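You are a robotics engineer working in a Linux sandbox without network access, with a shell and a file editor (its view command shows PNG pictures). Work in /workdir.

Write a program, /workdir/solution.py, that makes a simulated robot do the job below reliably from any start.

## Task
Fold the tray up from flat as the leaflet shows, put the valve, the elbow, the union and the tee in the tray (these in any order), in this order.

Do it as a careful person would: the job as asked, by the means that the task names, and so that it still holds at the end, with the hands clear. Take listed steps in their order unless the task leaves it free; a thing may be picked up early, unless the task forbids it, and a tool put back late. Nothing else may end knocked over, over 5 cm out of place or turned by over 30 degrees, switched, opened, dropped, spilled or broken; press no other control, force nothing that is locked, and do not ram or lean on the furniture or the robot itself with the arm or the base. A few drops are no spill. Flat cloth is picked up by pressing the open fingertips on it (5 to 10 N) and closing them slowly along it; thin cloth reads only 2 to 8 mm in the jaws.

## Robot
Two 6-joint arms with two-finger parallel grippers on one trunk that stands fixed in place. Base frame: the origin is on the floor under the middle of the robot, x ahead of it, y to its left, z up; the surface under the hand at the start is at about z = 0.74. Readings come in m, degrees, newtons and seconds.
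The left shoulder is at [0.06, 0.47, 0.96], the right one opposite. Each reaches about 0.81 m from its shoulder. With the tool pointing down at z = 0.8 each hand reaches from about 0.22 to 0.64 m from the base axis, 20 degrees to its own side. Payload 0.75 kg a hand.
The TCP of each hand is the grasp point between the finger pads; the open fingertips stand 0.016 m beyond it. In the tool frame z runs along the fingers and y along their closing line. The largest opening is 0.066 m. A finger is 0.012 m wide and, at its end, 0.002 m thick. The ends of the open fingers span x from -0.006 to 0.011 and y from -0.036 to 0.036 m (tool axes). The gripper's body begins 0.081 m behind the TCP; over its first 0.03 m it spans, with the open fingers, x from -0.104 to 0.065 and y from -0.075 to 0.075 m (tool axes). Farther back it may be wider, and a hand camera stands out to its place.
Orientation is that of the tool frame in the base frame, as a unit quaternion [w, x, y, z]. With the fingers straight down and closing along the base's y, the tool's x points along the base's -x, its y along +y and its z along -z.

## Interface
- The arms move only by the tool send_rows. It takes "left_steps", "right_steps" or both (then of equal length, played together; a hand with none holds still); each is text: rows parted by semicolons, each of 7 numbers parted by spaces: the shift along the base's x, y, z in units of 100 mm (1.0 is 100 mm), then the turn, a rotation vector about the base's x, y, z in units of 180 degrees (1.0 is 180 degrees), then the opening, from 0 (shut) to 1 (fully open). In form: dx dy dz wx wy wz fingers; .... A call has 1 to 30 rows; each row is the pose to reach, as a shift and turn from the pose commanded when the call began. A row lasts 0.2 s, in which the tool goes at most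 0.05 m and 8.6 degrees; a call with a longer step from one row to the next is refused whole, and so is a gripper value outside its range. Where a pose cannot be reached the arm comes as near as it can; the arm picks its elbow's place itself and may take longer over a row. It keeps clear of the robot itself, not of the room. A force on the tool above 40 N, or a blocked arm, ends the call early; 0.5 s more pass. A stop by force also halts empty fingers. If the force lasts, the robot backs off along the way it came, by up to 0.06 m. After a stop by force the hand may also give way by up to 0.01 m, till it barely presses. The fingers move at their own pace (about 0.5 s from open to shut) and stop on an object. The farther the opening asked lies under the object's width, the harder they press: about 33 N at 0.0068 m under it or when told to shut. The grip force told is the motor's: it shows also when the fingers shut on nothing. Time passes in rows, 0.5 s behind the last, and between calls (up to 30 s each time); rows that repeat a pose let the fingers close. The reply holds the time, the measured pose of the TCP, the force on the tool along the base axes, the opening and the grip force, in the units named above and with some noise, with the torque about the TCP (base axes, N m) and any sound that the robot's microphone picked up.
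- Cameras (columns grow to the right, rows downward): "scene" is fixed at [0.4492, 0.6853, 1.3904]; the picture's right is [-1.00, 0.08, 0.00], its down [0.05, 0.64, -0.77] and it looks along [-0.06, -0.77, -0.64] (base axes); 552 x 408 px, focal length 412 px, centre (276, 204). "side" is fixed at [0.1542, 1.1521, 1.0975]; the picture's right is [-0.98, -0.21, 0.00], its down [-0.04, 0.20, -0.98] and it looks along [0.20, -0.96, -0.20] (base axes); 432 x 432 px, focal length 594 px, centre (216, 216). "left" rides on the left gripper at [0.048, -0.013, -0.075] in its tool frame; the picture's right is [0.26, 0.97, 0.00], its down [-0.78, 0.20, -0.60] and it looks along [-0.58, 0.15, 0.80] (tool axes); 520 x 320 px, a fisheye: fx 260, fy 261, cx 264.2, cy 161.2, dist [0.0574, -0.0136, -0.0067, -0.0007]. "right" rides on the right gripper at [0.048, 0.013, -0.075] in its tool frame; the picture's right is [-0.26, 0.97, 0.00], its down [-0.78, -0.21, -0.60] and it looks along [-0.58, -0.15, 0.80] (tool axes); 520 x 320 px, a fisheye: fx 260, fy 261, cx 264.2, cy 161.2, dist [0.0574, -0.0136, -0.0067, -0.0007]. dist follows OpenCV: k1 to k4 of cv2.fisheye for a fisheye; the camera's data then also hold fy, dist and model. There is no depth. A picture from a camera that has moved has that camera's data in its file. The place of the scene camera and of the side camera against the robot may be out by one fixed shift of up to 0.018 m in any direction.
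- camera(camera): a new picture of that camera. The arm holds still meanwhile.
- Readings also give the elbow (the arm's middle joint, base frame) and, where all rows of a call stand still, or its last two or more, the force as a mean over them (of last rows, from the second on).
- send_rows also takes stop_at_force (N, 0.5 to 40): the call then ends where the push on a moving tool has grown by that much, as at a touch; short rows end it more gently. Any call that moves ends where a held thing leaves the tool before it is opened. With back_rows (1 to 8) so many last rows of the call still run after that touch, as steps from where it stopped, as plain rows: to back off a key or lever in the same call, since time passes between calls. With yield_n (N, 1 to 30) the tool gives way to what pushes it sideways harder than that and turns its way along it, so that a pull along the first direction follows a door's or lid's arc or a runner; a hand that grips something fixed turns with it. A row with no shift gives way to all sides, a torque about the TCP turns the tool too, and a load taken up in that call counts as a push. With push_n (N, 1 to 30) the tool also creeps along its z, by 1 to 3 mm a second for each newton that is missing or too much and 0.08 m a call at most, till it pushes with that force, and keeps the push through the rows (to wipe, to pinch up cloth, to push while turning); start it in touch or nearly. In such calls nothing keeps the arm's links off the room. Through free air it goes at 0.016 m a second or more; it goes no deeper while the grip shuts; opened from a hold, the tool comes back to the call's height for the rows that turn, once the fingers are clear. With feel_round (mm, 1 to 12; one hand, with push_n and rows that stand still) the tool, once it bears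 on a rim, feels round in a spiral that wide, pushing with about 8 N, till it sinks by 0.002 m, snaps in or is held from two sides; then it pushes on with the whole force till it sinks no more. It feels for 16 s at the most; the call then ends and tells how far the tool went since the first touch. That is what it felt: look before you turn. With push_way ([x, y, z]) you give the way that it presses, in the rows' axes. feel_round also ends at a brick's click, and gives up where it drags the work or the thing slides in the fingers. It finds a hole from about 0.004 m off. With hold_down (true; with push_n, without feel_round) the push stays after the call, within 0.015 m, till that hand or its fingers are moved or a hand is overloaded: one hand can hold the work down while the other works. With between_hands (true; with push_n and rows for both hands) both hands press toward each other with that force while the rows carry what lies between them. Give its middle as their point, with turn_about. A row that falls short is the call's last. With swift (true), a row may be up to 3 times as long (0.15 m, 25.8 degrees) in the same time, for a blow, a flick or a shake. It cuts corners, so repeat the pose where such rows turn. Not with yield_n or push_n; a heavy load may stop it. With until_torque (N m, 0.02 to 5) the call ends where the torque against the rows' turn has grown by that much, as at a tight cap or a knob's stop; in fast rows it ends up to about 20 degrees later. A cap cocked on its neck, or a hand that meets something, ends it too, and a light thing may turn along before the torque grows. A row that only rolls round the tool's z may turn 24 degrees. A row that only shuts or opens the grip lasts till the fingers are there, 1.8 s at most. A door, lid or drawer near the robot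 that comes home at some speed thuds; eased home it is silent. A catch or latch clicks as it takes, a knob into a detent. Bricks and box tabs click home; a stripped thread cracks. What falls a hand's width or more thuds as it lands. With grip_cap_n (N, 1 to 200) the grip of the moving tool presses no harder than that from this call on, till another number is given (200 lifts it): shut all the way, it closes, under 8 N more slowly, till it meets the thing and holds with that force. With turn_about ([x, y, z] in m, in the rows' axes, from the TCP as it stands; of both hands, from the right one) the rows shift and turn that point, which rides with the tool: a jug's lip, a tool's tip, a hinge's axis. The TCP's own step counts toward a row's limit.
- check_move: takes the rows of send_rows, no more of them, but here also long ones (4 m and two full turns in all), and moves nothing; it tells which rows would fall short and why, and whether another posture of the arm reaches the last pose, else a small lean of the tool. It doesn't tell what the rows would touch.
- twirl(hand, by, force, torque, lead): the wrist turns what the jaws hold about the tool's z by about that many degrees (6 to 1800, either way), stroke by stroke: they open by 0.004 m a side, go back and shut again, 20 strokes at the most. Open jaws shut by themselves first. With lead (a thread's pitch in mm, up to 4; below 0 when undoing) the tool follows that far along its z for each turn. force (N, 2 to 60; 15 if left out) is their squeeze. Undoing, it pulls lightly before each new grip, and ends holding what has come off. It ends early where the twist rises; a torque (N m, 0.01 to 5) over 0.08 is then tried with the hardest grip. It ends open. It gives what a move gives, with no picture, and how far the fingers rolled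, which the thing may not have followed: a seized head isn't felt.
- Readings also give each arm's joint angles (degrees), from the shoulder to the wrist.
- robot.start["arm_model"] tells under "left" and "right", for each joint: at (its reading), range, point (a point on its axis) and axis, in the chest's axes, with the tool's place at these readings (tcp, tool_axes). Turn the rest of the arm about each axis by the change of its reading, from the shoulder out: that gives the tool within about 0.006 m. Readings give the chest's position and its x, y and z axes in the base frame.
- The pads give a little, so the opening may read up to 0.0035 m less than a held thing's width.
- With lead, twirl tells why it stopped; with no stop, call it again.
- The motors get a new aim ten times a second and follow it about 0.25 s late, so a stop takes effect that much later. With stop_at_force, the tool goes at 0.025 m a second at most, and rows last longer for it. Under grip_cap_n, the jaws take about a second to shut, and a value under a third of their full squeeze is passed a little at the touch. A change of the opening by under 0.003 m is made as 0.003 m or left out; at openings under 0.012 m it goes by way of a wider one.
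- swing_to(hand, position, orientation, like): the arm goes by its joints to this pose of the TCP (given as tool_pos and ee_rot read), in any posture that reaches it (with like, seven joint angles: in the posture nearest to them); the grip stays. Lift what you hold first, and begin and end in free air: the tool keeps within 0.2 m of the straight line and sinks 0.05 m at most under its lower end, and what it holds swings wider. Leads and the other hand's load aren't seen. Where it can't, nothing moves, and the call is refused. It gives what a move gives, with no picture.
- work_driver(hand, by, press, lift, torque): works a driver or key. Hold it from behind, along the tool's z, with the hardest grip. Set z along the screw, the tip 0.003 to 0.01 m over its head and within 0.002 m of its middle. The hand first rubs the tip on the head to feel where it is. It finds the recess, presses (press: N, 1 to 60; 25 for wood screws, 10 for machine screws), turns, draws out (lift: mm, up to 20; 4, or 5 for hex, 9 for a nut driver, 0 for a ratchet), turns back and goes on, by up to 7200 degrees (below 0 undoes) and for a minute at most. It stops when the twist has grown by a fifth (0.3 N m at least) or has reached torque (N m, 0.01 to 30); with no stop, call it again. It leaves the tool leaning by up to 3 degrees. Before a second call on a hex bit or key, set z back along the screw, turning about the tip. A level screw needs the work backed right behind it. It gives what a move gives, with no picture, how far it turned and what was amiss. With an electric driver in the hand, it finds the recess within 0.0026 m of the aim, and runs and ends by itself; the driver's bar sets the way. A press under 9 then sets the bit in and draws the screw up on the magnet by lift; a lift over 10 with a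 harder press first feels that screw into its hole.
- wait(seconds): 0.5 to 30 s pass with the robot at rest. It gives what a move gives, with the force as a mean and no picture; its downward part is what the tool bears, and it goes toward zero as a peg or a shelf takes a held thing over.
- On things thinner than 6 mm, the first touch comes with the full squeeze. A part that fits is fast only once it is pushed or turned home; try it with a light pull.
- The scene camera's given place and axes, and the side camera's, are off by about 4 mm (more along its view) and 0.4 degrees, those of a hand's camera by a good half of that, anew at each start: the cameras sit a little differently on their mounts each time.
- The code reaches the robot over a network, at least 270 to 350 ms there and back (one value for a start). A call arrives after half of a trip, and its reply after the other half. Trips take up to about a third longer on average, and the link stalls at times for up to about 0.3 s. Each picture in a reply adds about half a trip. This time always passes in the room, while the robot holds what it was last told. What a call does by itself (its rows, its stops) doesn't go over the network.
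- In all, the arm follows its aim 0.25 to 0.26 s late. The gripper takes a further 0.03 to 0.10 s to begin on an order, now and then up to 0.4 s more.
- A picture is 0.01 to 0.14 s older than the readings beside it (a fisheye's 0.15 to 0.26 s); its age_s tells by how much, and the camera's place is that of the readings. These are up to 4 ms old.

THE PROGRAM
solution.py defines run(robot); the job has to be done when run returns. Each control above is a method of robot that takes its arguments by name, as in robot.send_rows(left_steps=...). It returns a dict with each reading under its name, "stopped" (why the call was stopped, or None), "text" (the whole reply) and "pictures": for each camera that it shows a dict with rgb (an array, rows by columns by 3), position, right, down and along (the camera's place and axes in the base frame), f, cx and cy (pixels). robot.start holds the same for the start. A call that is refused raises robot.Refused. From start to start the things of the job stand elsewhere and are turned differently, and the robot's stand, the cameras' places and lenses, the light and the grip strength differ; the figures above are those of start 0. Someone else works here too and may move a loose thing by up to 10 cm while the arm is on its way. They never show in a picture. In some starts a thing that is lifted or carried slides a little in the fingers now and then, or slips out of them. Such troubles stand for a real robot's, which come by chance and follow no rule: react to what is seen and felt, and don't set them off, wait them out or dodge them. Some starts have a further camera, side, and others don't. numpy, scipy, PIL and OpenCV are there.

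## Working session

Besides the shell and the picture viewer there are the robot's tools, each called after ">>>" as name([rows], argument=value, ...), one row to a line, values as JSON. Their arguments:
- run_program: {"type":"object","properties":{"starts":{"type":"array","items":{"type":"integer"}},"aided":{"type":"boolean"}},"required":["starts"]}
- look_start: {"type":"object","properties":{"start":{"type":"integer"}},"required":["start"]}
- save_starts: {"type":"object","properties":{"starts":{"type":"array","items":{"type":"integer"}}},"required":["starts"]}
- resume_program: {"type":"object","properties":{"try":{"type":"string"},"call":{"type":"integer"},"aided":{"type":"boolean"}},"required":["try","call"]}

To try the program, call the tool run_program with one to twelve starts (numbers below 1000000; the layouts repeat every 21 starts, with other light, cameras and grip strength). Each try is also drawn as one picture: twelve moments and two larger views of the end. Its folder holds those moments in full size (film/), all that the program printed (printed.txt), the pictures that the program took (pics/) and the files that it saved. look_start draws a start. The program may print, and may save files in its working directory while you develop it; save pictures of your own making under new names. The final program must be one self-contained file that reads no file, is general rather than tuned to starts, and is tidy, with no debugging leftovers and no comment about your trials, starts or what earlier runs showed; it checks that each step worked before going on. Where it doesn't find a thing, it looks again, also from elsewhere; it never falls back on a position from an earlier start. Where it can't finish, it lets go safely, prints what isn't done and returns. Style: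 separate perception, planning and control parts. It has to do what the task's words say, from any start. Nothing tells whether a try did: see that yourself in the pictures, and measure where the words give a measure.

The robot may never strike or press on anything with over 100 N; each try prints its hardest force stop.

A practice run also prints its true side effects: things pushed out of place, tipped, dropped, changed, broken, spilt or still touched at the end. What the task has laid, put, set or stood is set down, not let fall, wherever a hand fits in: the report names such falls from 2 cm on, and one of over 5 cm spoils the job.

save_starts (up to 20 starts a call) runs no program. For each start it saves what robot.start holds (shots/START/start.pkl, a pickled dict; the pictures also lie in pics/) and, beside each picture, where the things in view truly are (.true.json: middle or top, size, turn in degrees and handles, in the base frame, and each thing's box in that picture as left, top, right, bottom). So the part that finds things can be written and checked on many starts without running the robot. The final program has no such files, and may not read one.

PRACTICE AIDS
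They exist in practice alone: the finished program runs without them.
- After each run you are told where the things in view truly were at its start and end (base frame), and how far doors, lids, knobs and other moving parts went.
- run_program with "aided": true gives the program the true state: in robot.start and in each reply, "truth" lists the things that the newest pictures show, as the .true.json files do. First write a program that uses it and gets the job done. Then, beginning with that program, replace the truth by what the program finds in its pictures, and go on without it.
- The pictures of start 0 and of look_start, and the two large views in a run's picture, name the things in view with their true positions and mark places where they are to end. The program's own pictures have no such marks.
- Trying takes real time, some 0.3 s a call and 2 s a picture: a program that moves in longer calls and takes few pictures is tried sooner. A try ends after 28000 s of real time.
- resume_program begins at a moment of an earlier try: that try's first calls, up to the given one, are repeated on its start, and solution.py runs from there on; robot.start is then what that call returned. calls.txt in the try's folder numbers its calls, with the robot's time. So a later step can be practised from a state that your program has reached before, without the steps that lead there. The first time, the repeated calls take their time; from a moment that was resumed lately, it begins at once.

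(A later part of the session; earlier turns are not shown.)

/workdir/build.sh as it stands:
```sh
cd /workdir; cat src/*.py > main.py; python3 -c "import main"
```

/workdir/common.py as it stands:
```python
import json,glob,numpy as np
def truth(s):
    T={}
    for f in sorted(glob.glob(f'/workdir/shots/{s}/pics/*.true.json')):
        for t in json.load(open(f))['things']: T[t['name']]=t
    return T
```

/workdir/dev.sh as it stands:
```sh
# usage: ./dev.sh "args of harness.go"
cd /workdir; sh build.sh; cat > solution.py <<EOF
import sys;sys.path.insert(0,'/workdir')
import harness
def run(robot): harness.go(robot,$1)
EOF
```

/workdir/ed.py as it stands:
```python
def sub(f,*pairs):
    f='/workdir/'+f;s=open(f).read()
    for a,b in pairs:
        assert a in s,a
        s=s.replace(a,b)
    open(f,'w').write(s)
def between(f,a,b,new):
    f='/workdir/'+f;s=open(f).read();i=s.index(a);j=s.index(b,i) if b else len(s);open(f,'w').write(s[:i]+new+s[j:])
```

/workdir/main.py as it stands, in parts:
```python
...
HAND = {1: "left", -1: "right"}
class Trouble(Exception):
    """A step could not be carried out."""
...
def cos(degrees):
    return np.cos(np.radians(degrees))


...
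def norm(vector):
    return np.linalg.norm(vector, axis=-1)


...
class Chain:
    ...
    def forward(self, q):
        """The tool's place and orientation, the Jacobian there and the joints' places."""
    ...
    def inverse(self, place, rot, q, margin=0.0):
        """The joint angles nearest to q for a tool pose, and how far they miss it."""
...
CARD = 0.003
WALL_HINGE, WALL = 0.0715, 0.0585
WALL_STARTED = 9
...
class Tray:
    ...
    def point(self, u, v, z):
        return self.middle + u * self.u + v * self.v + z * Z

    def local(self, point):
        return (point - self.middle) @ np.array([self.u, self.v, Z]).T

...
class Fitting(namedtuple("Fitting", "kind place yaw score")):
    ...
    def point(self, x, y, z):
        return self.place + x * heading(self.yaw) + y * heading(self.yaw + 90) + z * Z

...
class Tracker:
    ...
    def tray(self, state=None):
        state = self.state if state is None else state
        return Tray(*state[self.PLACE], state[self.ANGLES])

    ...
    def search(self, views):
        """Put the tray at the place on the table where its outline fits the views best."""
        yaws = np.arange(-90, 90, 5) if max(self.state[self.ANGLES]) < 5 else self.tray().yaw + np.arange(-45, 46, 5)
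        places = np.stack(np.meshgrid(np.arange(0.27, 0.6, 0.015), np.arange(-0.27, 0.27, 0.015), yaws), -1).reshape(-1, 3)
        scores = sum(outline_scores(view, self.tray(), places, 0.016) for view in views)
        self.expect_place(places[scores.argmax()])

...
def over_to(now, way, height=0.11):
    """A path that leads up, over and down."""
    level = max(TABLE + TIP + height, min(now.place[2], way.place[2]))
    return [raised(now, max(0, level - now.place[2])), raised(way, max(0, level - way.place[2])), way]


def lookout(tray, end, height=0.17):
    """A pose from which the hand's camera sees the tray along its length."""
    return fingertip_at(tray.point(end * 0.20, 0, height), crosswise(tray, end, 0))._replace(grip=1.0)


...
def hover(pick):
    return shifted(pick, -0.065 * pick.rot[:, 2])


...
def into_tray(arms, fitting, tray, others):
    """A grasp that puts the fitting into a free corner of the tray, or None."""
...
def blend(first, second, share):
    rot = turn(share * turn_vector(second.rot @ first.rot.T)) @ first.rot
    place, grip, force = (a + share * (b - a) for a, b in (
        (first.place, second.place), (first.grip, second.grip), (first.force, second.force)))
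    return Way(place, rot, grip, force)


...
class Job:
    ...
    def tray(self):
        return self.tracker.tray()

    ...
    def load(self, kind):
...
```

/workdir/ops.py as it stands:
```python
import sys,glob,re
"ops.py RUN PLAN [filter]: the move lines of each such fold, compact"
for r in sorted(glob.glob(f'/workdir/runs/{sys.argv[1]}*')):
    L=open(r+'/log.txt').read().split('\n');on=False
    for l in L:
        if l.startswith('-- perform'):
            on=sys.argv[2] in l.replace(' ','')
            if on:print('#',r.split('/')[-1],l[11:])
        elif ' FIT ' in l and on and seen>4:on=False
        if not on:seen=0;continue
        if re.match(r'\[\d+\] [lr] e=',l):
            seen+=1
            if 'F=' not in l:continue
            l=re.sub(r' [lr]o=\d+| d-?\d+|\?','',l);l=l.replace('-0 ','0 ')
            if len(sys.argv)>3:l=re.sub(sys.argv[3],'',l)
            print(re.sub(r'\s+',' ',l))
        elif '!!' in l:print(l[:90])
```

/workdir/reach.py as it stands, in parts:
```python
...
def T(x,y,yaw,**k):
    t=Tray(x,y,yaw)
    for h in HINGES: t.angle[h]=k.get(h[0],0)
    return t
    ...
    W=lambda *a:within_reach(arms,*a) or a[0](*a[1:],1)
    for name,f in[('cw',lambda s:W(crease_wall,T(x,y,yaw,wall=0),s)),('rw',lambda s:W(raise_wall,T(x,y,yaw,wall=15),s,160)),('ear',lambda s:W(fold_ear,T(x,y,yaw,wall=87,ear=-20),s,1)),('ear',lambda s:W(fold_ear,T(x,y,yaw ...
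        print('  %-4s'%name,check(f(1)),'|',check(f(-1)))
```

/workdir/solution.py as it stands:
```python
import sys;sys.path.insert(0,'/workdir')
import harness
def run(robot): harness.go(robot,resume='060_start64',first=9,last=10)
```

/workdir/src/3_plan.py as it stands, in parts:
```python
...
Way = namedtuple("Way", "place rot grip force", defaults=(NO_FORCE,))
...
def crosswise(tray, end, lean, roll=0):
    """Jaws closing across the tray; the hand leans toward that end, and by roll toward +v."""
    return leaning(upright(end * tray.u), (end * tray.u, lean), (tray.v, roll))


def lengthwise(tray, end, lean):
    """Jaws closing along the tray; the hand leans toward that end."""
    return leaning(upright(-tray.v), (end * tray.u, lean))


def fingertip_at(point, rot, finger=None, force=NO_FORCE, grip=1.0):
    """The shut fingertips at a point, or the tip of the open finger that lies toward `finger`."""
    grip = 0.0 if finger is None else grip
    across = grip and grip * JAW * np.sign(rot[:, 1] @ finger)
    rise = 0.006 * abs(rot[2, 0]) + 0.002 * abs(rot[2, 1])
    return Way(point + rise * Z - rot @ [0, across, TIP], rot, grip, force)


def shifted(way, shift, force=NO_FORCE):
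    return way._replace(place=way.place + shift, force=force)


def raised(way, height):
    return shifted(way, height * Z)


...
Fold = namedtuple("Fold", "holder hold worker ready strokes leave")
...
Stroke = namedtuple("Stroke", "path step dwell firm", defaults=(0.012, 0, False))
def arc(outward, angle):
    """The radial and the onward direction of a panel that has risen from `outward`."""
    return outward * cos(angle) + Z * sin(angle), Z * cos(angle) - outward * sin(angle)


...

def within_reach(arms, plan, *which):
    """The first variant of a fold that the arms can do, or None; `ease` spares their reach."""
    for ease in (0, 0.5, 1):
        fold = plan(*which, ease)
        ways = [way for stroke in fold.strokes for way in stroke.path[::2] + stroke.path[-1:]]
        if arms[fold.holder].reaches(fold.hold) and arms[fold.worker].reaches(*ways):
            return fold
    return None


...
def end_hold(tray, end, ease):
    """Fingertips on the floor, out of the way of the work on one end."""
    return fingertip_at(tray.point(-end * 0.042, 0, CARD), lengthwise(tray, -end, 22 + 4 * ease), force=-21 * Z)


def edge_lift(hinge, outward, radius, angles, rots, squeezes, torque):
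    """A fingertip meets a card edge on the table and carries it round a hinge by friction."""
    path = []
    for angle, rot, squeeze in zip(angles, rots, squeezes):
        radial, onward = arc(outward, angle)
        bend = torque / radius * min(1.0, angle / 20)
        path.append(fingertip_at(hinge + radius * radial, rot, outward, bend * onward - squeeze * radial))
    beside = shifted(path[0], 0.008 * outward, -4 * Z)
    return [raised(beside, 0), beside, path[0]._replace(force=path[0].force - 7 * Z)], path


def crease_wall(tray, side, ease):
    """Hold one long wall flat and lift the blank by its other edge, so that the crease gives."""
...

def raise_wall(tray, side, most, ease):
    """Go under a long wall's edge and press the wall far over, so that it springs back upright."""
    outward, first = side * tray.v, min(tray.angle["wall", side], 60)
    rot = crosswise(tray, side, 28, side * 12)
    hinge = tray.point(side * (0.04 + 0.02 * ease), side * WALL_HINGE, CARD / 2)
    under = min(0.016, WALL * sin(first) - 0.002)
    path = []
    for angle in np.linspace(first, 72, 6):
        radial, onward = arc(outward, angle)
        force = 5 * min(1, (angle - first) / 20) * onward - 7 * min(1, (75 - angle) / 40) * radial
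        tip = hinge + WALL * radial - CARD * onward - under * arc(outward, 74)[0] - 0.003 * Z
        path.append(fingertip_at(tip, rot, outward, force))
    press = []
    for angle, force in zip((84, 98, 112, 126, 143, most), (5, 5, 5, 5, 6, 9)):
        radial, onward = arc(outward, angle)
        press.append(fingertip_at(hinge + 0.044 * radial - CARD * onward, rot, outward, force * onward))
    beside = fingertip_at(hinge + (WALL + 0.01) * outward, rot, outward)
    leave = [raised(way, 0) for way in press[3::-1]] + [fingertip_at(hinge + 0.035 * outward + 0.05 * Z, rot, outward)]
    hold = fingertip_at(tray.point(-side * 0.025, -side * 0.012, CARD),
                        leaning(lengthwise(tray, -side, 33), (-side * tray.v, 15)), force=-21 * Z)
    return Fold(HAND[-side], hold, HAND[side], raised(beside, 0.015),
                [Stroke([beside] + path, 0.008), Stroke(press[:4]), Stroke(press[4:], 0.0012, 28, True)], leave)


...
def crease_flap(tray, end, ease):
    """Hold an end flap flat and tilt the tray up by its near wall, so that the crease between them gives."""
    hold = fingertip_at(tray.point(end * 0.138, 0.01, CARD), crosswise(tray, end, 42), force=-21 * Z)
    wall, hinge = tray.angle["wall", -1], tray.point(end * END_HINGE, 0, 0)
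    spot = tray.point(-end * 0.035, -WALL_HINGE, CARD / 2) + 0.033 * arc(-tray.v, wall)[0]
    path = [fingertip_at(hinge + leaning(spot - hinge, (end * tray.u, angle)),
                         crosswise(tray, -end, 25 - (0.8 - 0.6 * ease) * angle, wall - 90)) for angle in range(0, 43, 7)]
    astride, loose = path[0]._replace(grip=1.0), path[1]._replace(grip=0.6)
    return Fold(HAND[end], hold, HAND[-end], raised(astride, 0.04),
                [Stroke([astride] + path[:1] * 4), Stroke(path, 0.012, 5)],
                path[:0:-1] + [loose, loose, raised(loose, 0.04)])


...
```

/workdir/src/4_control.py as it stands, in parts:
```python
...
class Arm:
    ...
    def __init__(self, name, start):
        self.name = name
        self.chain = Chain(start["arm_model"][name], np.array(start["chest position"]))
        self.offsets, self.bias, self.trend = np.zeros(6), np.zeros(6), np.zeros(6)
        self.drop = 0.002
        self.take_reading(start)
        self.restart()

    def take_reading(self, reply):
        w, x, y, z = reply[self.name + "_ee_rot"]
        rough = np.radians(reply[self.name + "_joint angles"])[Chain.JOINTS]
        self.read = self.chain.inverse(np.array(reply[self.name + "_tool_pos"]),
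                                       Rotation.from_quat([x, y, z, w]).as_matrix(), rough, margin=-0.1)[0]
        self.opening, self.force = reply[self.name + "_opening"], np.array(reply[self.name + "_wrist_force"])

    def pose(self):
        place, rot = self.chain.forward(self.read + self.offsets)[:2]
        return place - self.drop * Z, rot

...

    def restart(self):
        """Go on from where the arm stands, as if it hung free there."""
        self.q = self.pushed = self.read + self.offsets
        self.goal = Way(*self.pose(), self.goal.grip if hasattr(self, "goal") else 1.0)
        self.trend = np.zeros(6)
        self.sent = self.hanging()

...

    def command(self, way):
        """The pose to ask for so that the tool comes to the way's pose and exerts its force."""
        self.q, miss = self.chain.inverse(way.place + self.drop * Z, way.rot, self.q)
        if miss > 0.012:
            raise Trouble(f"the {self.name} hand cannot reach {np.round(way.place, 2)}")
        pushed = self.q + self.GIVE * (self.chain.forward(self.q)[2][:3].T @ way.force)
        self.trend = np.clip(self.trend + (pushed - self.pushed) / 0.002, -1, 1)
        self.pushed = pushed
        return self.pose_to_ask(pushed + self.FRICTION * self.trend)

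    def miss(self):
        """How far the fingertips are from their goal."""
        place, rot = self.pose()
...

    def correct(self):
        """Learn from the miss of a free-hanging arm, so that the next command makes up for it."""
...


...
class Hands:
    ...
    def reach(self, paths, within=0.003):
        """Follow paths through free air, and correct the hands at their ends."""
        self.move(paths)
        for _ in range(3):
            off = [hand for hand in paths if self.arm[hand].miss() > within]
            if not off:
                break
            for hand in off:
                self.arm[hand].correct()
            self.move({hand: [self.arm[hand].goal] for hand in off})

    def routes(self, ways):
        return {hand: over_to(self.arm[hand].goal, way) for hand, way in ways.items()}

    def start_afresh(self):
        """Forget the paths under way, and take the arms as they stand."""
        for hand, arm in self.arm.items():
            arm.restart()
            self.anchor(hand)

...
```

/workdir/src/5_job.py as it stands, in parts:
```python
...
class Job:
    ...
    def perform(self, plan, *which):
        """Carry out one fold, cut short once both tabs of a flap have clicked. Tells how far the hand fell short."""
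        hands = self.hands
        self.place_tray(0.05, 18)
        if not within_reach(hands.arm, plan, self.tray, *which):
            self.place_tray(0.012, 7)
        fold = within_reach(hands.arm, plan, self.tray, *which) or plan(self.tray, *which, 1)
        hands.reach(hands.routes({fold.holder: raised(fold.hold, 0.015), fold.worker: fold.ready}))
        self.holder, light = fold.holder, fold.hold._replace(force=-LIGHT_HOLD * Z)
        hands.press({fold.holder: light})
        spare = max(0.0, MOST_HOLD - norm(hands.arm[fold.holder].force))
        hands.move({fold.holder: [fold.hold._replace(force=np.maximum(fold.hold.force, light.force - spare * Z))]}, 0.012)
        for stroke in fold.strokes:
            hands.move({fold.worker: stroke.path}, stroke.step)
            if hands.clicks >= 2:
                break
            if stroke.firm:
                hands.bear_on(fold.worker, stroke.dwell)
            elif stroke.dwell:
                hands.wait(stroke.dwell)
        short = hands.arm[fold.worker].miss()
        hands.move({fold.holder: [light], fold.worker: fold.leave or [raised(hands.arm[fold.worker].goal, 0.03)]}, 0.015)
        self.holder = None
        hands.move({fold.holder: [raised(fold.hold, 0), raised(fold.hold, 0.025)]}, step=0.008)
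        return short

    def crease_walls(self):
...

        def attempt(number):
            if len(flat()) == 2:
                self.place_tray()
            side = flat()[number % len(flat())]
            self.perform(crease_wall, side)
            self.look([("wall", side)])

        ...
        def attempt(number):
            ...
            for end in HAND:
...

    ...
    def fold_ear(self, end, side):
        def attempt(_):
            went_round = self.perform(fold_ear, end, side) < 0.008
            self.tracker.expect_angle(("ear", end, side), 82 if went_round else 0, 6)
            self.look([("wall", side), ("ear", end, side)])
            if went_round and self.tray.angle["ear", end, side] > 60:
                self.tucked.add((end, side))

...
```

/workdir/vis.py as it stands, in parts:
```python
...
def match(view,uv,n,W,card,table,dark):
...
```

```bash
cd /workdir; python3 sum.py 064; python3 ops.py 064 crease_flap 'W \d+ \d+ E( -?\d+){4}'; sh dev.sh "resume='060_start67',first=9,last=10"
```

```text
#### /workdir/runs/064_start64
[174] crease_flap(1,)   (407 7 13.0) W 84 85 E 78 79 77 80 L 14 0 0 R 0 0 -0 
[186] raise_flap(1,)   (405 9 13.0) W 82 83 E 81 82 77 80 L 50 1 5 R 1 0 -0 
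   !! 203 heard: click, click
[208] roll_flap(1,)   (404 10 13.0) W 88 88 E 90 90 77 80 L 90 80 99 R 1 0 -0 
[220] crease_flap(-1,)   (403 10 14.0) W 88 88 E 90 90 77 80 L 90 80 99 R 14 0 0 
[232] raise_flap(-1,)   (404 9 14.0) W 88 88 E 90 90 85 85 L 90 80 99 R 49 1 6 
   !! 246 heard: click, click
[251] roll_flap(-1,)   (404 8 13.0) W 88 88 E 90 90 90 90 L 90 80 99 R 90 80 99 
UNDONE 4

# 064_start64 crease_flap (1,)
[165] l e=[-1 -1 2]/0.6 F=[-1 1 18] (409 7 13.3) L 0 0 0 R 0 0 -0
[166] l e=[-1 -1 0]/0.6 F=[-5 5 22] (409 7 13.3) L 0 0 0 R 0 0 -0
[170] l e=[ 0 -1 1]/0.6 F=[ 2 -1 8] r e=[-1 1 0]/0.1 (407 9 13.0 t7) L 8 0 0 R 0 0 -0
# 064_start64 crease_flap (-1,)
[211] r e=[-1 3 3]/0.5 F=[-1 1 18] (404 10 13.3) L 90 80 99 R 0 0 0
[212] r e=[-1 3 1]/1.1 F=[ 3 5 24] (404 10 13.3) L 90 80 99 R 0 0 0
[216] r e=[-1 2 1]/1.1 F=[1 1 5] l e=[-2 2 0]/0.7 (403 9 13.0 t8) L 90 80 99 R 8 0 0
```

>>> resume_program(try="060_start67", call=239, aided=true)

```text
start 67: the program ran to its end; ended at 863 s after 90 calls; force stops 0; side effects: none; picture: runs/065_start67/film.png
truly, at the start (base frame, m): tray middle [0.412, 0.15, 0.741], turned -104.0 degrees; valve middle [0.475, 0.457, 0.763], turned -64.0 degrees; tray inside top [0.416, 0.149, 0.743], turned -104.0 degrees; elbow middle [0.362, -0.356, 0.752], turned 163.0 degrees; union middle [0.289, 0.365, 0.761], turned -18.0 degrees; tee middle [0.469, -0.212, 0.752], turned 156.0 degrees; tray right inner wall middle [0.362, -0.045, 0.741], turned to 0.0 degrees (shut 90.0, open 0.0); tray right wall top middle [0.37, -0.015, 0.741], turned to 0.0 degrees (shut 90.0, open 0.0); tray right outer wall middle [0.378, 0.017, 0.741], turned to 0.0 degrees (shut 90.0, open 0.0); tray right front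 ear middle [0.282, 0.042, 0.741], turned to 0.0 degrees (shut 90.0, open 0.0); tray front wall middle [0.315, 0.175, 0.741], turned to 0.0 degrees (shut 90.0, open 0.0); tray right back ear middle [0.474, -0.007, 0.741], turned to 0.0 degrees (shut 90.0, open 0.0); tray left front ear middle [0.35, 0.308, 0.741], turned to 0.0 degrees (shut 90.0, open 0.0); tray left outer wall middle [0.447, 0.283, 0.741], turned to 0.0 degrees (shut 90.0, open 0.0); tray left wall top middle [0.455, 0.315, 0.741], turned to 0.0 degrees (shut 90.0, open 0.0); tray left inner wall middle [0.463, 0.345, 0.741], turned to 0.0 degrees (shut 90.0, open 0.0)
truly, at the end (base frame, m): tray middle [0.416, 0.004, 0.741], turned -72.0 degrees; valve middle [0.475, 0.457, 0.763], turned -64.0 degrees; tray inside top [0.42, 0.005, 0.743], turned -72.0 degrees; elbow middle [0.362, -0.356, 0.752], turned 163.0 degrees; union middle [0.306, 0.446, 0.761], turned -45.0 degrees; tee middle [0.475, -0.373, 0.752], turned 156.0 degrees; tray right wall top middle [0.449, -0.096, 0.8], turned to 80.2 degrees (shut 90.0, open 0.0); tray left wall top middle [0.383, 0.104, 0.8], turned to 80.3 degrees (shut 90.0, open 0.0); tray right outer wall middle [0.45, -0.099, 0.771], turned to 89.6 degrees (shut 90.0, open 0.0); tray right inner wall middle [0.448, -0.093, 0.772], turned to 99.0 degrees (shut 90.0, open 0.0); tray left outer wall middle [0.382, 0.107, 0.771], turned to 89.6 degrees (shut 90.0, open 0.0); tray right back ear middle [0.487, -0.084, 0.77], turned to 89.6 degrees (shut 90.0, open 0.0); tray left inner wall middle [0.384, 0.1, 0.772], turned to 98.9 degrees (shut 90.0, open 0.0); tray right front ear middle [0.411, -0.109, 0.77], turned to 89.6 degrees (shut 90.0, open 0.0); tray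 left front ear middle [0.345, 0.091, 0.77], turned to 89.6 degrees (shut 90.0, open 0.0); tray left back ear middle [0.421, 0.116, 0.77], turned to 89.6 degrees (shut 90.0, open 0.0)
truly, parts that move: tray right inner wall turns from 90 (shut) to 0 (open) degrees: 0 at the start, -0.3 to 108.7 on the way, 99 at the end; tray right wall top turns from 90 (shut) to 0 (open) degrees: 0 at the start, -0.1 to 99 on the way, 80.2 at the end; tray right outer wall turns from 90 (shut) to 0 (open) degrees: 0 at the start, 0 to 90.4 on the way, 89.6 at the end; tray right front ear turns from 90 (shut) to 0 (open) degrees: 0 at the start, 0 to 90 on the way, 89.6 at the end; tray front wall turns from 90 (shut) to 0 (open) degrees: 0 at the start, 0 to 88 on the way, 87.8 at the end; tray right back ear turns from 90 (shut) to 0 (open) degrees: 0 at the start, 0 to 90 on the way, 89.6 at the end; tray left front ear turns from 90 (shut) to 0 (open) degrees: 0 at the start, 0 to 93 on the way, 89.6 at the end; tray left outer wall turns from 90 (shut) to 0 (open) degrees: 0 at the start, 0 to 90.8 on the way, 89.6 at the end
```

```bash
cd /workdir; python3 sum.py 065; python3 ops.py 065 crease_flap 'W \d+ \d+ E( -?\d+){4}'
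```

```text
#### /workdir/runs/065_start67
[252] crease_flap(1,)   (422 0 17.0) W 80 84 E 70 77 84 78 L 13 1 0 R 0 0 -0 
[264] raise_flap(1,)   (420 4 18.0) W 78 82 E 77 80 84 78 L 49 1 4 R 1 0 -0 
   !! 272 stopped in row 9 (left hand): the held thing left the tool
   !! 281 heard: click, click
[286] roll_flap(1,)   (419 6 18.0) W 88 88 E 90 90 84 78 L 90 80 99 R 0 0 -0 
[298] crease_flap(-1,)   (416 5 19.0) W 88 88 E 90 90 84 78 L 90 80 99 R 14 0 0 
[311] raise_flap(-1,)   (416 4 19.0) W 88 88 E 90 90 86 85 L 90 80 99 R 49 1 4 
   !! 324 heard: click, click
[329] roll_flap(-1,)   (416 4 18.0) W 88 88 E 90 90 90 90 L 90 80 99 R 90 80 99 
UNDONE 4

# 065_start67 crease_flap (1,)
[243] l e=[-1 1 3]/0.4 F=[ 0 -1 22] (422 0 18.1) L 0 0 0 R 0 0 -0
[244] l e=[-1 1 1]/1.2 F=[-6 3 20] (422 0 18.1) L 0 0 0 R 0 0 -0
[248] l e=[0 1 1]/0.7 F=[-1 -1 6] r e=[0 1 0]/0.4 (422 1 18.0 t6) L 6 1 0 R 0 0 -0
# 065_start67 crease_flap (-1,)
[289] r e=[-1 2 3]/1.1 F=[ 0 2 19] (419 6 18.1) L 90 80 99 R 0 0 0
[290] r e=[-1 3 0]/1.4 F=[ 2 4 24] (419 6 18.1) L 90 80 99 R 0 0 0
[294] r e=[-1 2 1]/0.5 F=[ 0 -1 7] l e=[1 2 0]/0.6 (417 4 19.0 t9) L 90 80 99 R 9 0 0
```

```bash
cd /workdir
python3 - <<'E'
import glob,re
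for r in sorted(glob.glob('runs/05[5-9]*')+glob.glob('runs/060*')):
    try:L=open(r+'/log.txt').read().split('\n')
    except: continue
    for i,l in enumerate(L):
        if l.startswith('-- perform fold_ear'):
            blk=[]
            for m in L[i+1:]:
                if m.startswith(('-- perform','==')):break
                blk.append(m)
            end,side=eval(l.split('fold_ear')[1]);k=[(1,1),(1,-1),(-1,1),(-1,-1)].index((end,side));w='l' if end>0 else 'r'
            st=[b for b in blk if re.match(r'\[\d+\] %s e='%w,b) and 'F=' in b and b.count(' e=')==1]
            tr=[b for b in blk if b.startswith('      true')]
            ft=[b for b in blk if ' FIT ' in b]
            if not tr:continue
            g=lambda s:re.search(r'E (\S+) (\S+) (\S+) (\S+)',s).group(k+1)
            s=st[-1] if st else ''
            m=re.search(r'e=\[(.*?)\].*?F=\[(.*?)\]',s)
            f=[float(x) for x in m.group(2).split()] if m else [0]
            e=[float(x) for x in m.group(1).split()] if m else [0]
            n=lambda v:round(sum(x*x for x in v)**.5)
            print(r[5:8]+'/'+r[14:],k,'e%d F%d'%(n(e),n(f)),g(s) if s else '','>',g(tr[-1]),'est',g(ft[-1]),'!!' if any('!!' in b and 'stops so' not in b for b in blk) else '',end=' | ')
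    print()
E
```

```text
055/44 0 e3 F3 133 > 80 est 85  | 055/44 1 e3 F4 133 > 80 est 85  | 055/44 2 e5 F5 129 > 78 est 84  | 055/44 3 e2 F5 139 > 83 est 85  | 

056/42 0 e4 F5 131 > 78 est 85  | 056/42 1 e3 F4 142 > 85 est 86  | 056/42 2 e5 F4 136 > 82 est 85  | 056/42 3 e3 F4 138 > 82 est 85  | 

056/50 0 e5 F3 127 > 76 est 84  | 056/50 1 e14 F33 25 > 5 est 85  | 056/50 2 e2 F4 133 > 80 est 84  | 056/50 3 e3 F4 139 > 83 est 85  | 
056/53 0 e3 F5 133 > 80 est 84  | 056/53 1 e4 F4 135 > 81 est 85  | 056/53 2 e6 F5 129 > 78 est 84  | 056/53 3 e2 F5 137 > 82 est 85  | 
056/62 0 e3 F4 128 > 77 est 84  | 056/62 1 e10 F33 110 > 66 est 84  | 056/62 2 e2 F5 138 > 83 est 85  | 056/62 3 e19 F17 99 > 78 est 85  | 



060/64 0 e4 F5 131 > 78 est 82  | 060/64 1 e3 F4 132 > 79 est 82  | 060/64 2 e4 F4 128 > 77 est 81  | 060/64 3 e2 F5 135 > 80 est 82  | 
060/66 0 e2 F5 133 > 80 est 82  | 060/66 1 e4 F3 128 > 77 est 82  | 060/66 2 e6 F5 128 > 77 est 81  | 060/66 3 e4 F4 139 > 83 est 83  | 
060/67 0 e2 F5 117 > 70 est 81  | 060/67 1 e4 F5 128 > 77 est 82  | 060/67 2 e7 F3 140 > 84 est 82  | 060/67 3 e3 F5 132 > 78 est 82  | 
060/69 0 e3 F4 127 > 76 est 81  | 060/69 1 e5 F4 137 > 82 est 83  | 060/69 2 e8 F3 136 > 82 est 84  | 060/69 2 e9 F4 138 > 84 est 85  | 060/69 2 e8 F5 139 > 84 est 85  | 060/69 2 e8 F5 138 > 84 est 85  | 
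060/71 0 e0 F0  > -35 est -35 !! | 060/71 0 e6 F4 131 > 78 est 81  | 060/71 1 e3 F5 135 > 81 est 83  | 060/71 2 e4 F5 132 > 79 est 81  | 060/71 3 e2 F3 132 > 79 est 82  | 
060/73 0 e4 F5 126 > 75 est 81  | 060/73 1 e1 F5 128 > 77 est 82  | 060/73 2 e7 F5 134 > 80 est 85  | 060/73 2 e8 F4 134 > 81 est 85  | 060/73 2 e6 F5 132 > 81 est 82  | 060/73 3 e4 F4 131 > 78 est 82  | 
```

```bash
cd /workdir; python3 sum.py 060_start71 | cut -c1-150 | head -60; python3 sum.py 060_start71 136 152; python3 sum.py 060_start73 312 332
```

```text
#### /workdir/runs/060_start71
[6]    (496 -22 2.0) W 0 0 E 0 0 0 0 L 0 0 0 R 0 0 0 
[14] FIND union 0.88 3/0; tee 0.81 4/-1; valve 0.71 4/1; elbow 0.65 2/0;
table edge 0.27600000000000013
[19] FIND elbow 0.91 3/0;
[38] FIND tee 0.90 4/-1;
[63]    (431 2 13.0) W 0 0 E 0 0 0 0 L 0 0 0 R 0 0 -0 
[78] crease_wall(1,)   (440 4 16.0) W 19 1 E 0 0 0 0 L 0 0 0 R 0 0 -0 
[92] crease_wall(-1,)   (439 6 15.0) W 25 19 E 0 0 0 0 L 0 0 0 R 0 0 -0 EST W+=19
[114] raise_wall(1,159)   (436 7 17.0) W 94 19 E -39 0 -39 0 L 0 0 0 R 0 0 -0 
[139] raise_wall(-1,159)   (437 7 17.0) W 94 95 E -39 -40 -39 -40 L 0 0 0 R 0 0 -0 
   !! 144 stopped in row 4 (right hand): the force on the tool passed its limit at 40 N 
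Setback: a move ended early (stopped in row 4 (right hand): the force on the tool passed its limit at 40 N 
[152] fold_ear(1,1)   (442 14 18.0) W 89 95 E -35 -40 -31 -40 L 0 0 0 R 0 0 -0 
[165] fold_ear(1,1)   (450 17 20.0) W 86 94 E 78 -40 -31 -40 L 0 0 0 R 0 0 -0 
[176] fold_ear(1,-1)   (450 17 19.0) W 86 84 E 78 81 -31 -40 L 0 0 0 R 0 0 -0 
[182] fold_ear(-1,1)   (432 2 18.0) W 86 84 E 78 81 -31 -40 L 0 0 0 R 0 0 -0 
[192]    (436 3 17.0) W 88 84 E 78 81 79 -40 L 0 0 0 R 0 0 -0 
[202] fold_ear(-1,-1)   (436 2 17.0) W 88 83 E 78 81 79 79 L 0 0 0 R 0 0 -0 
[214] crease_flap(1,)   (438 2 17.0) W 88 83 E 78 81 79 78 L 0 0 0 R 0 0 -0 
[226] crease_flap(1,)   (439 1 17.0) W 88 83 E 78 81 79 78 L 0 18 4 R 0 0 -0 
[238] raise_flap(1,)   (441 3 17.0) W 84 83 E 82 81 79 78 L 50 20 2 R 0 0 -0 
   !! 245 stopped in row 9 (left hand): the held thing left the tool
   !! 257 heard: click, click
[262] roll_flap(1,)   (442 4 17.0) W 88 88 E 90 90 79 78 L 90 80 99 R 0 0 -0 
[274] crease_flap(-1,)   (442 4 17.0) W 88 88 E 90 90 79 78 L 90 80 99 R 0 14 2 
[286] raise_flap(-1,)   (443 4 17.0) W 88 88 E 90 90 85 85 L 90 80 99 R 49 17 3 
   !! 301 heard: click, click
[306] roll_flap(-1,)   (443 2 17.0) W 88 88 E 90 90 90 90 L 90 80 99 R 90 80 99 
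[310] FIND valve 0.79 4/1;
[332]    (443 2 17.0) W 89 89 E 90 90 90 90 L 90 80 99 R 90 80 99 
[332] FIND valve 0.85 6/0;
[336] FIND union 0.95 4/0;
[355]    (443 2 17.0) W 89 89 E 90 90 90 90 L 90 80 99 R 90 80 99 
[355] FIND union 0.90 4/0; valve 0.84 6/0;
[358] FIND elbow 0.84 3/-1;
[378]    (444 2 17.0) W 89 89 E 90 90 90 90 L 90 80 99 R 90 80 99 
[378] FIND union 0.90 4/0; valve 0.84 6/-3; elbow 0.78 8/-2;
Setback: the right hand cannot reach [ 0.49 -0.31  0.89].
[386]    (444 2 17.0) W 89 89 E 90 90 90 90 L 90 80 99 R 90 80 99 
Setback: the right hand cannot reach [ 0.49 -0.31  0.89].
[394]    (444 2 17.0) W 89 89 E 90 90 90 90 L 90 80 99 R 90 80 99 
Setback: the right hand cannot reach [ 0.49 -0.31  0.89].
[402]    (444 2 17.0) W 89 89 E 90 90 90 90 L 90 80 99 R 90 80 99 
Setback: the right hand cannot reach [ 0.49 -0.31  0.89].
[410]    (444 2 17.0) W 89 89 E 90 90 90 90 L 90 80 99 R 90 80 99 
Setback: the right hand cannot reach [ 0.49 -0.31  0.89].
[418]    (444 2 17.0) W 89 89 E 90 90 90 90 L 90 80 99 R 90 80 99 
Passing over: the tee could not be put into the tray.
Setback: the right hand cannot reach [ 0.49 -0.31  0.89].
[426]    (444 2 17.0) W 89 89 E 90 90 90 90 L 90 80 99 R 90 80 99 
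Setback: the right hand cannot reach [ 0.49 -0.31  0.89].
[434]    (444 2 17.0) W 89 89 E 90 90 90 90 L 90 80 99 R 90 80 99 
Setback: the right hand cannot reach [ 0.49 -0.31  0.89].
[442]    (444 2 17.0) W 89 89 E 90 90 90 90 L 90 80 99 R 90 80 99 
Setback: the right hand cannot reach [ 0.49 -0.31  0.89].
[450]    (444 2 17.0) W 89 89 E 90 90 90 90 L 90 80 99 R 90 80 99 
Setback: the right hand cannot reach [ 0.49 -0.31  0.89].
[458]    (444 2 17.0) W 89 89 E 90 90 90 90 L 90 80 99 R 90 80 99 
Passing over: the tee could not be put into the tray.
#### /workdir/runs/060_start71
[136] l e=[ 2 -1 -3]/0.4 d2 (437 7 16.8) W 94 95 E -39 -40 -39? -40 L 0 0 -0 R 0 0 -0? lo=0
[137] l e=[0 1 1]/0.4 d2 r e=[-3  1  2]/0.3 d2 (437 7 17.0) W 94? 95? E -39 -40 -39 -40 L 0 0 -0 R 0 0 -0 lo=66 ro=66
[139] FIT True 1.05 (437 5 16.2) W 94 94 E -39 -41 -39 -40 L 0 0 0 R 0 0 0 
      true (437 7 17.0) W 94? 95? E -39 -40 -39 -40 L 0 0 -0 R 0 0 -0
== step 5 at call 139 t=339.4
-- perform fold_ear (1, 1)
[140] r e=[ 2 12 38]/3.6 d2 F=[-7 -9 21] l e=[ 1 -1 -1]/0.4 d2 (439 9 16.8) W 83 95 E -37 -40? -37 -40 L 0 0 -0 R 0 0 -0? ro=0 lo=0
[141] r e=[ 2 12 38]/3.5 d2 F=[ -8 -13  28] (439 9 16.8) W 83 95 E -37 -40? -36 -40 L 0 0 -0 R 0 0 -0? ro=0
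[142] r e=[ 3 14 38]/3.9 d2 F=[-7 -7 34] (440 10 17.5) W 82 95 E -37 -40? -34 -40 L 0 0 -0 R 0 0 -0? ro=0
[143] r e=[ 3 14 38]/4.1 d2 F=[-6 -6 34] (440 10 17.5) W 82 95 E -36 -40? -34 -40 L 0 0 -0 R 0 0 -0? ro=0
   !! 144 stopped in row 4 (right hand): the force on the tool passed its limit at 40 N (the readings are from after the stop); the commanded pose is now the measured one
[144] r e=[ 8 15 55]/5.2 d2 F=[ 0 -2  1] (442 14 18.6) W 82 95 E -36 -40? -31 -40 L 0 0 -0 R 0 0 -0? ro=0
Setback: a move ended early (stopped in row 4 (right hand): the force on the tool passed its limit at 40 N (the readings are from after the stop); the commanded pose is n
[147] r e=[-1 -1 -2]/0.6 d2 F=[-2  0 25] (442 14 18.1) W 84 95 E -35 -40? -31 -40 L 0 0 -0 R 0 0 -0? ro=0
[148] l e=[-1  2 -2]/0.5 d2 H=[-1  0 26] (442 14 18.1) W 84 95 E -35 -40? -31 -40 L 0 0 -0? R 0 0 -0 lo=0
[149] r e=[ -1  -9 -25]/2.9 d2 F=[ 0  1 -2] (442 14 18.1) W 89 95 E -35 -40? -31 -40 L 0 0 -0 R 0 0 -0? ro=0
[150] l e=[1 1 2]/0.6 d2 r e=[  2  -7 -19]/2.9 d2 F=[ 1  2 -1] (442 14 18.0) W 89? 95? E -35 -40 -31 -40 L 0 0 -0 R 0 0 -0 lo=66 ro=66
[152] FIT True 1.05 (442 11 17.3) W 90 95 E -35 -41 -31 -40 L 2 -2 -2 R 1 -1 -1 
      true (442 14 18.0) W 89? 95? E -35 -40 -31 -40 L 0 0 -0 R 0 0 -0
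-- perform fold_ear (1, 1)
#### /workdir/runs/060_start73
[312] l e=[ 4 -3  0]/0.5 d-0 F=[ 3 -1 18] (435 -1 16.3) W 88 88 E 90 90 85? 85? L 90 89 90 R 49 4 7 lo=0
[313] l e=[ 4 -3  0]/0.7 d-0 F=[ 6 -2 29] (435 -1 16.3) W 88 88 E 90 90 85? 85? L 90 89 90 R 49 4 7 lo=0
[314] r e=[ 2 -2  2]/0.5 d2 F=[-2 -4  1] H=[ 5 -2 30] (435 -1 16.3) W 88? 88 E 90 90 85? 88 L 90 89 90 R 76 5 9 ro=66
[315] r e=[-3  0 -2]/0.2 d2 F=[-3 -3  3] H=[ 7 -2 30] (435 -1 16.0) W 88? 88? E 90 90 90 90 L 90 89 90 R 90 62 20 ro=66
[316] r e=[-1  0  0]/0.2 d2 F=[-2 -3  5] H=[ 6 -2 32] (435 -1 16.0) W 88? 88? E 90 90 90 90 L 90 89 90 R 88 99 22 ro=49
   !! 317 stopped in row 9 (right hand): the held thing left the tool; the commanded pose is now the measured one
[320] r e=[0 0 1]/0.5 d2 F=[-1 -3 11] H=[ 7 -4 30] (435 -1 16.0) W 88? 88? E 90 90 90 90 L 90 89 90 R 89 94 67 ro=16
   !! 322 stopped in row 2 (left hand): the force on the tool passed its limit at 41 N (the readings are from after the stop); the commanded pose is now the measured one
[322] r e=[ 0 -1 -3]/0.3 d2 F=[2 2 0] H=[-2  1  0] (436 -3 16.0) W 88? 88? E 90 90 90 90 L 90 89 90 R 89 91 65 ro=24
Setback: a move ended early (stopped in row 2 (left hand): the force on the tool passed its limit at 41 N (the readings are from after the stop); the commanded pose is no
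[325] l e=[ 2  0 -2]/0.2 d-0 F=[-4  2 14] (436 -3 16.0) W 88? 88? E 90 90 90 90 L 90 89 90 R 89 92 67 lo=0
[326] r e=[1 1 0]/0.3 d2 H=[-4  2 14] (436 -3 16.0) W 88? 88? E 90 90 90 90 L 90 89 90 R 88 88 60 ro=33
[327] r e=[-1  2 -1]/0.2 d2 H=[-3  2 14] (436 -3 16.3) W 88 88 E 90 90 86 90? L 90 89 90 R 88? 54 41 ro=33
[328] l e=[1 2 1]/0.7 d-0 (435 -2 16.0) W 88? 88? E 90 90 86 86 L 90 89 90 R 51 54 41 lo=0
[329] l e=[ 1 -1  2]/0.2 d-0 r e=[-2  0 -2]/0.3 d2 (435 -2 16.0) W 88? 88? E 90 90 86 86 L 90 89 90 R 51 54 41 lo=66 ro=66
[331] FIT True 1.04 (432 3 15.3) W 89 88 E 83 83 82 83 L 87 72 100 R 51 48 48 
      true (435 -2 16.0) W 88? 88? E 90 90 86 86 L 90 89 90 R 51 54 41
-- perform roll_flap (-1,)
[332] l e=[ 3 -2 -2]/0.2 d-0 r e=[ 0  0 -1]/0.5 d2 (435 -2 16.3) W 88 88 E 90 90 86? 86? L 90 89 90 R 51 54 41 lo=0 ro=66
```

```bash
cd /workdir; cat plantest.py; python3 - <<'E'
import pickle,numpy as np,glob
from main import *
import main as M
np.set_printoptions(precision=2,suppress=True,linewidth=200)
job,n,truth=pickle.load(open('runs/060_start71/st/ck11.pkl','rb'))
A=job.hands.arm['right'];print(np.degrees(A.chain.limits).T)
f=job.seen['tee'];print(f)
g=into_tray(job.hands.arm.values(),f,job.tray,[job.seen[k]._replace(place=job.tray.point(u,v,0)) for k,u,v in(('valve',.042,.036),('union',.042,-.036),('elbow',-.042,.036))])
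lo=lookout(job.tray,-1);q=A.chain.inverse(lo.place,lo.rot,A.chain.zero)[0];print(np.degrees(q))
h=hover(g.pick);print(h.place,h.rot,np.degrees(A.chain.inverse(h.place,h.rot,A.chain.zero)[0]))
path=[lo]+over_to(lo,h)
for a,b in zip(path,path[1:]):
    for s in np.linspace(0,1,6):
        w=blend(a,b,s);q,m=A.chain.inverse(w.place,w.rot,q);print(w.place,np.degrees(q),round(m*1e3))
E
```

```text
import pickle,numpy as np,time,sys
from main import *
from common import truth
def plan_all(s,jit=None):
    st=pickle.load(open(f'shots/{s}/start.pkl','rb'));arms=[Arm(h,st) for h in SIDE];T=truth(s);t=T['tray']
    blank=Tray(*t['centre'][:2],(t['yaw']-90+90)%180-90);edge=EDGE[s];goal=work_place(edge)
    F={k:Fitting(k,np.r_[T[k]['centre'][:2],TABLE],T[k]['yaw'],1) for k in FITTINGS if k in T};o=[]
    def move(k,tray):
        g=aside(arms,F[k],side_spots(F[k],[f for f in F.values() if f.kind!=k],tray,edge));F[k]=set_down_as(F[k],g)
        o.append('%s>(%.0f %.0f)L%.0f'%(k[0],*F[k].place[:2]*100,np.degrees(np.arccos(-g.pick.rot[2,2]))))
    for k in F:
        if in_the_way(F[k].place,blank,goal):
            try:move(k,blank)
            except Trouble:o.append(k+' STUCK(%.0f %.0f)'%tuple(F[k].place[:2]*100))
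    o.append('|');put=[]
    for k in F:
        for n in range(4):
            g=into_tray(arms,F[k],goal,put)
            if g:F[k]=set_down_as(F[k],g);put.append(F[k]);break
            try:move(k,goal)
            except Trouble:o.append(k+' FAR(%.0f %.0f)'%tuple(F[k].place[:2]*100));break
        else:o.append(k+' LOOP')
    return o
def edge_of(s):
    import fdata
    return find_table_edge(fdata.shot_views(s))
EDGE={s:edge_of(s) for s in range(21)}
if __name__=='__main__':
    for s in range(21):
        t=time.time();o=plan_all(s);print(s,'%.2f'%EDGE[s],*o,'%.0fs'%(time.time()-t))
[[-175. -104.    2. -175. -105. -175.]
 [ 175.   70.  178.  175.  126.  175.]]
Fitting(kind='tee', place=array([ 0.48, -0.41,  0.74]), yaw=np.float64(105.0), score=np.float64(0.9042497366750483))
[ 32.31  34.97  63.83  -0.05  81.21 -73.35]
[ 0.48 -0.41  0.83] [[-0.26  0.97  0.  ]
 [ 0.97  0.26  0.  ]
 [ 0.    0.   -1.  ]] [  8.17  25.05 102.02   0.06  52.94  83.09]
[ 0.5  -0.19  0.93] [ 32.31  34.97  63.83  -0.05  81.21 -73.35] 0
[ 0.5  -0.19  0.93] [ 32.31  34.97  63.83  -0.05  81.21 -73.35] 0
[ 0.5  -0.19  0.93] [ 32.31  34.97  63.83  -0.05  81.21 -73.35] 0
[ 0.5  -0.19  0.93] [ 32.31  34.97  63.83  -0.05  81.21 -73.35] 0
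[ 0.5  -0.19  0.93] [ 32.31  34.97  63.83  -0.05  81.21 -73.35] 0
[ 0.5  -0.19  0.93] [ 32.31  34.97  63.83  -0.05  81.21 -73.35] 0
[ 0.5  -0.19  0.93] [ 32.31  34.97  63.83  -0.05  81.21 -73.35] 0
[ 0.49 -0.24  0.91] [  28.31   29.99   74.74   -0.05   75.25 -113.22] 0
[ 0.49 -0.28  0.9 ] [  23.89   26.28   83.37   -0.02   70.31 -153.52] 0
[ 0.48 -0.32  0.89] [  19.07   23.58   90.29   -0.03   66.08 -175.  ] 67
[ 0.48 -0.37  0.88] [  13.88   21.75   95.81   -0.09   62.34 -175.  ] 210
[ 0.48 -0.41  0.87] [   8.31   20.77  100.04   -0.12   59.02 -175.  ] 355
[ 0.48 -0.41  0.87] [   8.31   20.77  100.04   -0.12   59.02 -175.  ] 355
[ 0.48 -0.41  0.86] [   8.32   21.54  100.56   -0.13   57.72 -175.  ] 355
[ 0.48 -0.41  0.85] [   8.32   22.35  101.03   -0.13   56.43 -175.  ] 355
[ 0.48 -0.41  0.84] [   8.32   23.19  101.46   -0.14   55.16 -175.  ] 355
[ 0.48 -0.41  0.83] [   8.32   24.05  101.86   -0.15   53.9  -175.  ] 355
[ 0.48 -0.41  0.83] [   8.33   24.94  102.21   -0.16   52.65 -175.  ] 355
```

```bash
cd /workdir; python3 - <<'E'
from ed import *
between('src/3_plan.py','def edge_lift','def raise_wall','''def crease_wall(tray, side, squeeze, ease):
    """Hold one long wall flat and lift the blank by friction on its other edge, so that the crease gives."""
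    outward, other, u = -side * tray.v, tray.angle["wall", -side], 0.06 * ease
    hold = fingertip_at(tray.point(u + side * 0.005, side * 0.09, CARD), crosswise(tray, side, 35, side * 10), force=-22 * Z)
    hinge, radius = tray.point(u - side * 0.005, side * WALL_HINGE, 0), 2 * WALL_HINGE + WALL * cos(other)
    lean, roll, unroll = (0, 17, 0.25) if side > 0 else (25, 12, 0.4)
    lift = []
    for angle in range(0, 51, 5):
        radial, onward = arc(outward, angle)
        force = 2 * min(1.0, angle / 20) * onward - (squeeze - 2.5 * (other > WALL_STARTED)) * radial
        lift.append(fingertip_at(hinge + radius * radial, crosswise(tray, -side, lean, -side * (roll - unroll * angle)), outward, force))
    beside = shifted(lift[0], 0.008 * outward)
    meet = [beside, beside._replace(force=-4 * Z), lift[0]._replace(force=lift[0].force - 7 * Z)]
    lower = [lift[-3], lift[-6]._replace(force=lift[-6].force / 2), shifted(lift[-6], 0.025 * outward)]
    return Fold(HAND[side], hold, HAND[-side], raised(beside, 0.015), [Stroke(meet, 0.008), Stroke(lift, 0.008, 4)], lower)


''')
sub('src/3_plan.py',
 ("lengthwise(tray, -end, 22 + 4 * ease), force=-21 * Z)","lengthwise(tray, -end, 22 + 4 * ease), force=-16 * Z)"),
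 ("crosswise(tray, end, 42), force=-21 * Z)","crosswise(tray, end, 42), force=-18 * Z)"),
 ('''def within_reach(''','''def way_in(tray, hold):
    """A pose from which a hand can come down to its hold without landing on a long wall."""
    return shifted(hold, 0.06 * Z - 0.3 * tray.local(hold.place)[1] * tray.v)


def within_reach('''))
sub('src/4_control.py',
 ('''        self.offsets, self.bias, self.trend = np.zeros(6), np.zeros(6), np.zeros(6)
        self.drop = 0.002
        self.take_reading(start)
        self.restart()
''','''        self.offsets, self.drop = np.zeros(6), 0.002
        self.take_reading(start)
        self.restart(1.0)
'''),
 ('''    def restart(self):''','''    def restart(self, grip):'''),
 ('''Way(*self.pose(), self.goal.grip if hasattr(self, "goal") else 1.0)
        self.trend = np.zeros(6)
''','''Way(*self.pose(), grip)
        self.bias, self.trend = np.zeros(6), np.zeros(6)
'''),
 ("            arm.restart()\n","            arm.restart(arm.goal.grip)\n"),
 ('''    def command(self, way):''','''    def route(self, way):
        """A path that leads up, over and down, turning the wrist the way round that its joints allow."""
        up, over, down = over_to(self.goal, way)
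        halfway = (self.q + self.chain.inverse(over.place, over.rot, self.chain.zero)[0]) / 2
        return [up, blend(up, over, 0.5)._replace(rot=self.chain.forward(halfway)[1]), over, down]

    def command(self, way):'''),
 ("{hand: over_to(self.arm[hand].goal, way) for hand, way in ways.items()}","{hand: self.arm[hand].route(way) for hand, way in ways.items()}"),
 ('''            for hand in off:
                self.arm[hand].correct()
''','''            for hand in off:
                if self.arm[hand].miss() > 0.028:
                    raise Trouble(f"something is in the way of the {hand} hand")
                self.arm[hand].correct()
'''))
sub('src/5_job.py',
 ('''        hands.reach(hands.routes({fold.holder: raised(fold.hold, 0.015), fold.worker: fold.ready}))
''','''        routes = hands.routes({fold.holder: way_in(self.tray, fold.hold), fold.worker: fold.ready})
        routes[fold.holder].append(raised(fold.hold, 0.015))
        hands.reach(routes)
'''),
 ("Tells how far the hand fell short.","Tells if it ended unhindered."),
 ("        short = hands.arm[fold.worker].miss()\n","        unhindered = hands.arm[fold.worker].miss() < 0.015 and norm(hands.arm[fold.worker].force) < 14\n"),
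 ("        return short\n","        return unhindered\n"),
 ("self.perform(crease_wall, side)","self.perform(crease_wall, side, (10.5, 13, 8.5)[number // 3 % 3])"),
 ('''        def attempt(_):
            went_round = self.perform(fold_ear, end, side) < 0.008
''','''        def attempt(number):
            went_round = self.perform(fold_ear, end, side) or number >= 3
'''))
sub('reach.py',("W(crease_wall,T(x,y,yaw,wall=0),s)","W(crease_wall,T(x,y,yaw,wall=0),s,10)"))
E
sh dev.sh ""; python3 - <<'E'
import glob,re,numpy as np
# largest miss on free moves
big=[]
for r in sorted(glob.glob('runs/06[0-5]*')):
    for l in open(r+'/log.txt'):
        for m in re.finditer(r'e=\[(.*?)\]/([\d.]+) d-?\d+( F=\[(.*?)\])?',l):
            e=np.linalg.norm([float(x) for x in m.group(1).split()]);f=np.linalg.norm([float(x) for x in m.group(4).split()]) if m.group(4) else 0
            if e>12 and f<8:big.append((round(e),r[5:],l[:6]))
print(sorted(big)[::-1][:25])
E
```

```text
[(119, '060_start64', '[39] l'), (113, '060_start64', '[39] l'), (58, '060_start71', '[144] '), (27, '060_start71', '[149] '), (26, '060_start66', '[102] '), (25, '060_start73', '[110] '), (25, '060_start69', '[112] '), (24, '060_start71', '[86] l'), (24, '060_start67', '[144] '), (20, '060_start71', '[150] '), (20, '060_start64', '[71] r'), (19, '060_start67', '[342] '), (17, '060_start67', '[330] '), (17, '060_start67', '[305] '), (16, '060_start67', '[317] '), (16, '060_start67', '[292] '), (16, '060_start67', '[280] '), (16, '060_start67', '[256] '), (16, '060_start67', '[244] '), (15, '060_start67', '[268] '), (14, '060_start73', '[292] '), (14, '060_start71', '[268] '), (13, '060_start71', '[154] '), (13, '060_start67', '[354] '), (12, '060_start73', '[357] ')]
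```

```bash
cd /workdir; python3 sum.py 060_start64 36 46 | cut -c1-200; python3 sum.py 060_start66 100 103; python3 sum.py 060_start71 84 87
```

```text
#### /workdir/runs/060_start64
[36] l e=[-2 -1  0]/0.2 d2 F=[ 0 -1 12] r e=[ 0 -1 -2]/0.4 d2 F=[3 1 7] (444 -136 -42.0) W 0? 0? E 0 0 0 0 L -0 0 0 R -0 0 -0 lo=0 ro=0
[38] l e=[ 1 -2 -2]/0.5 d2 r e=[2 1 2]/0.5 d0 (416 -1 5.0) W 0? 0? E 0 0 0 0 L -0 0 0 R -0 0 -0 lo=0 ro=0
   !! 39 left hand out of reach, approached as far as the arm can: row 2 (row 2: the arm can't take that pose from this posture; short by 0.011 m and 0.0 degrees)
[39] l e=[-66  -7 -99]/47.0 d2 F=[ 0 -1 -2] r e=[ 71  -3 -88]/68.1 d0 F=[ 0 -1 -2] (416 -1 5.0) W 0? 0? E 0 0 0 0 L -0 0 0 R -0 0 -0 lo=0 ro=0
Setback: a move ended early (out of reach).
[42] l e=[ 1  0 -1]/0.6 d2 (416 -1 4.6) W 0 0? E 0? 0 0 0 L -0 0 0 R -0 0 -0 lo=66
[43] r e=[0 1 0]/0.4 d0 (416 -1 5.0) W 0? 0? E 0 0 0 0 L -0 0 0 R -0 0 -0 ro=66
[44] l e=[ 1 -1 -1]/0.4 d2 r e=[-1  1  3]/0.7 d0 (416 -1 5.0) W 0? 0? E 0 0 0 0 L -0 0 0 R -0 0 -0 lo=66 ro=66
[46] FIT True 1.02 (414 -1 4.3) W -0 -0 E -0 -0 1 1 L -0 0 0 R 1 -0 -0 
      true (416 -1 5.0) W 0? 0? E 0 0 0 0 L -0 0 0 R -0 0 -0
#### /workdir/runs/060_start66
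[100] l e=[ 2 -1  0]/0.3 d6 F=[-2 10  6] H=[ 4  5 27] (439 -6 17.5) W 19 -0 E 0 0 0 0 L 1 0 0 R 1 0? -0? lo=66
[102] l e=[ -3 -22 -13]/2.7 d6 F=[-5  3 -1] H=[ 1  2 30] (418 -13 17.0 t45) W 36 45 E -0 0 -0 0 L 4 0 0 R 3 0? -0? lo=66
#### /workdir/runs/060_start71
[84] l e=[2 2 0]/0.5 d5 F=[-1  9  7] H=[ 3  3 22] (440 5 15.7) W 19 0 E 0 0 0 0 L 0 0 -0 R 0 0? -0? lo=66
[86] l e=[ -4 -19 -14]/3.0 d5 F=[-4  5  0] H=[-1  0 26] (418 -1 15.0 t46) W 40 46 E 0 0 0 0 L 3 0 -0 R 2 0? -0? lo=66
```

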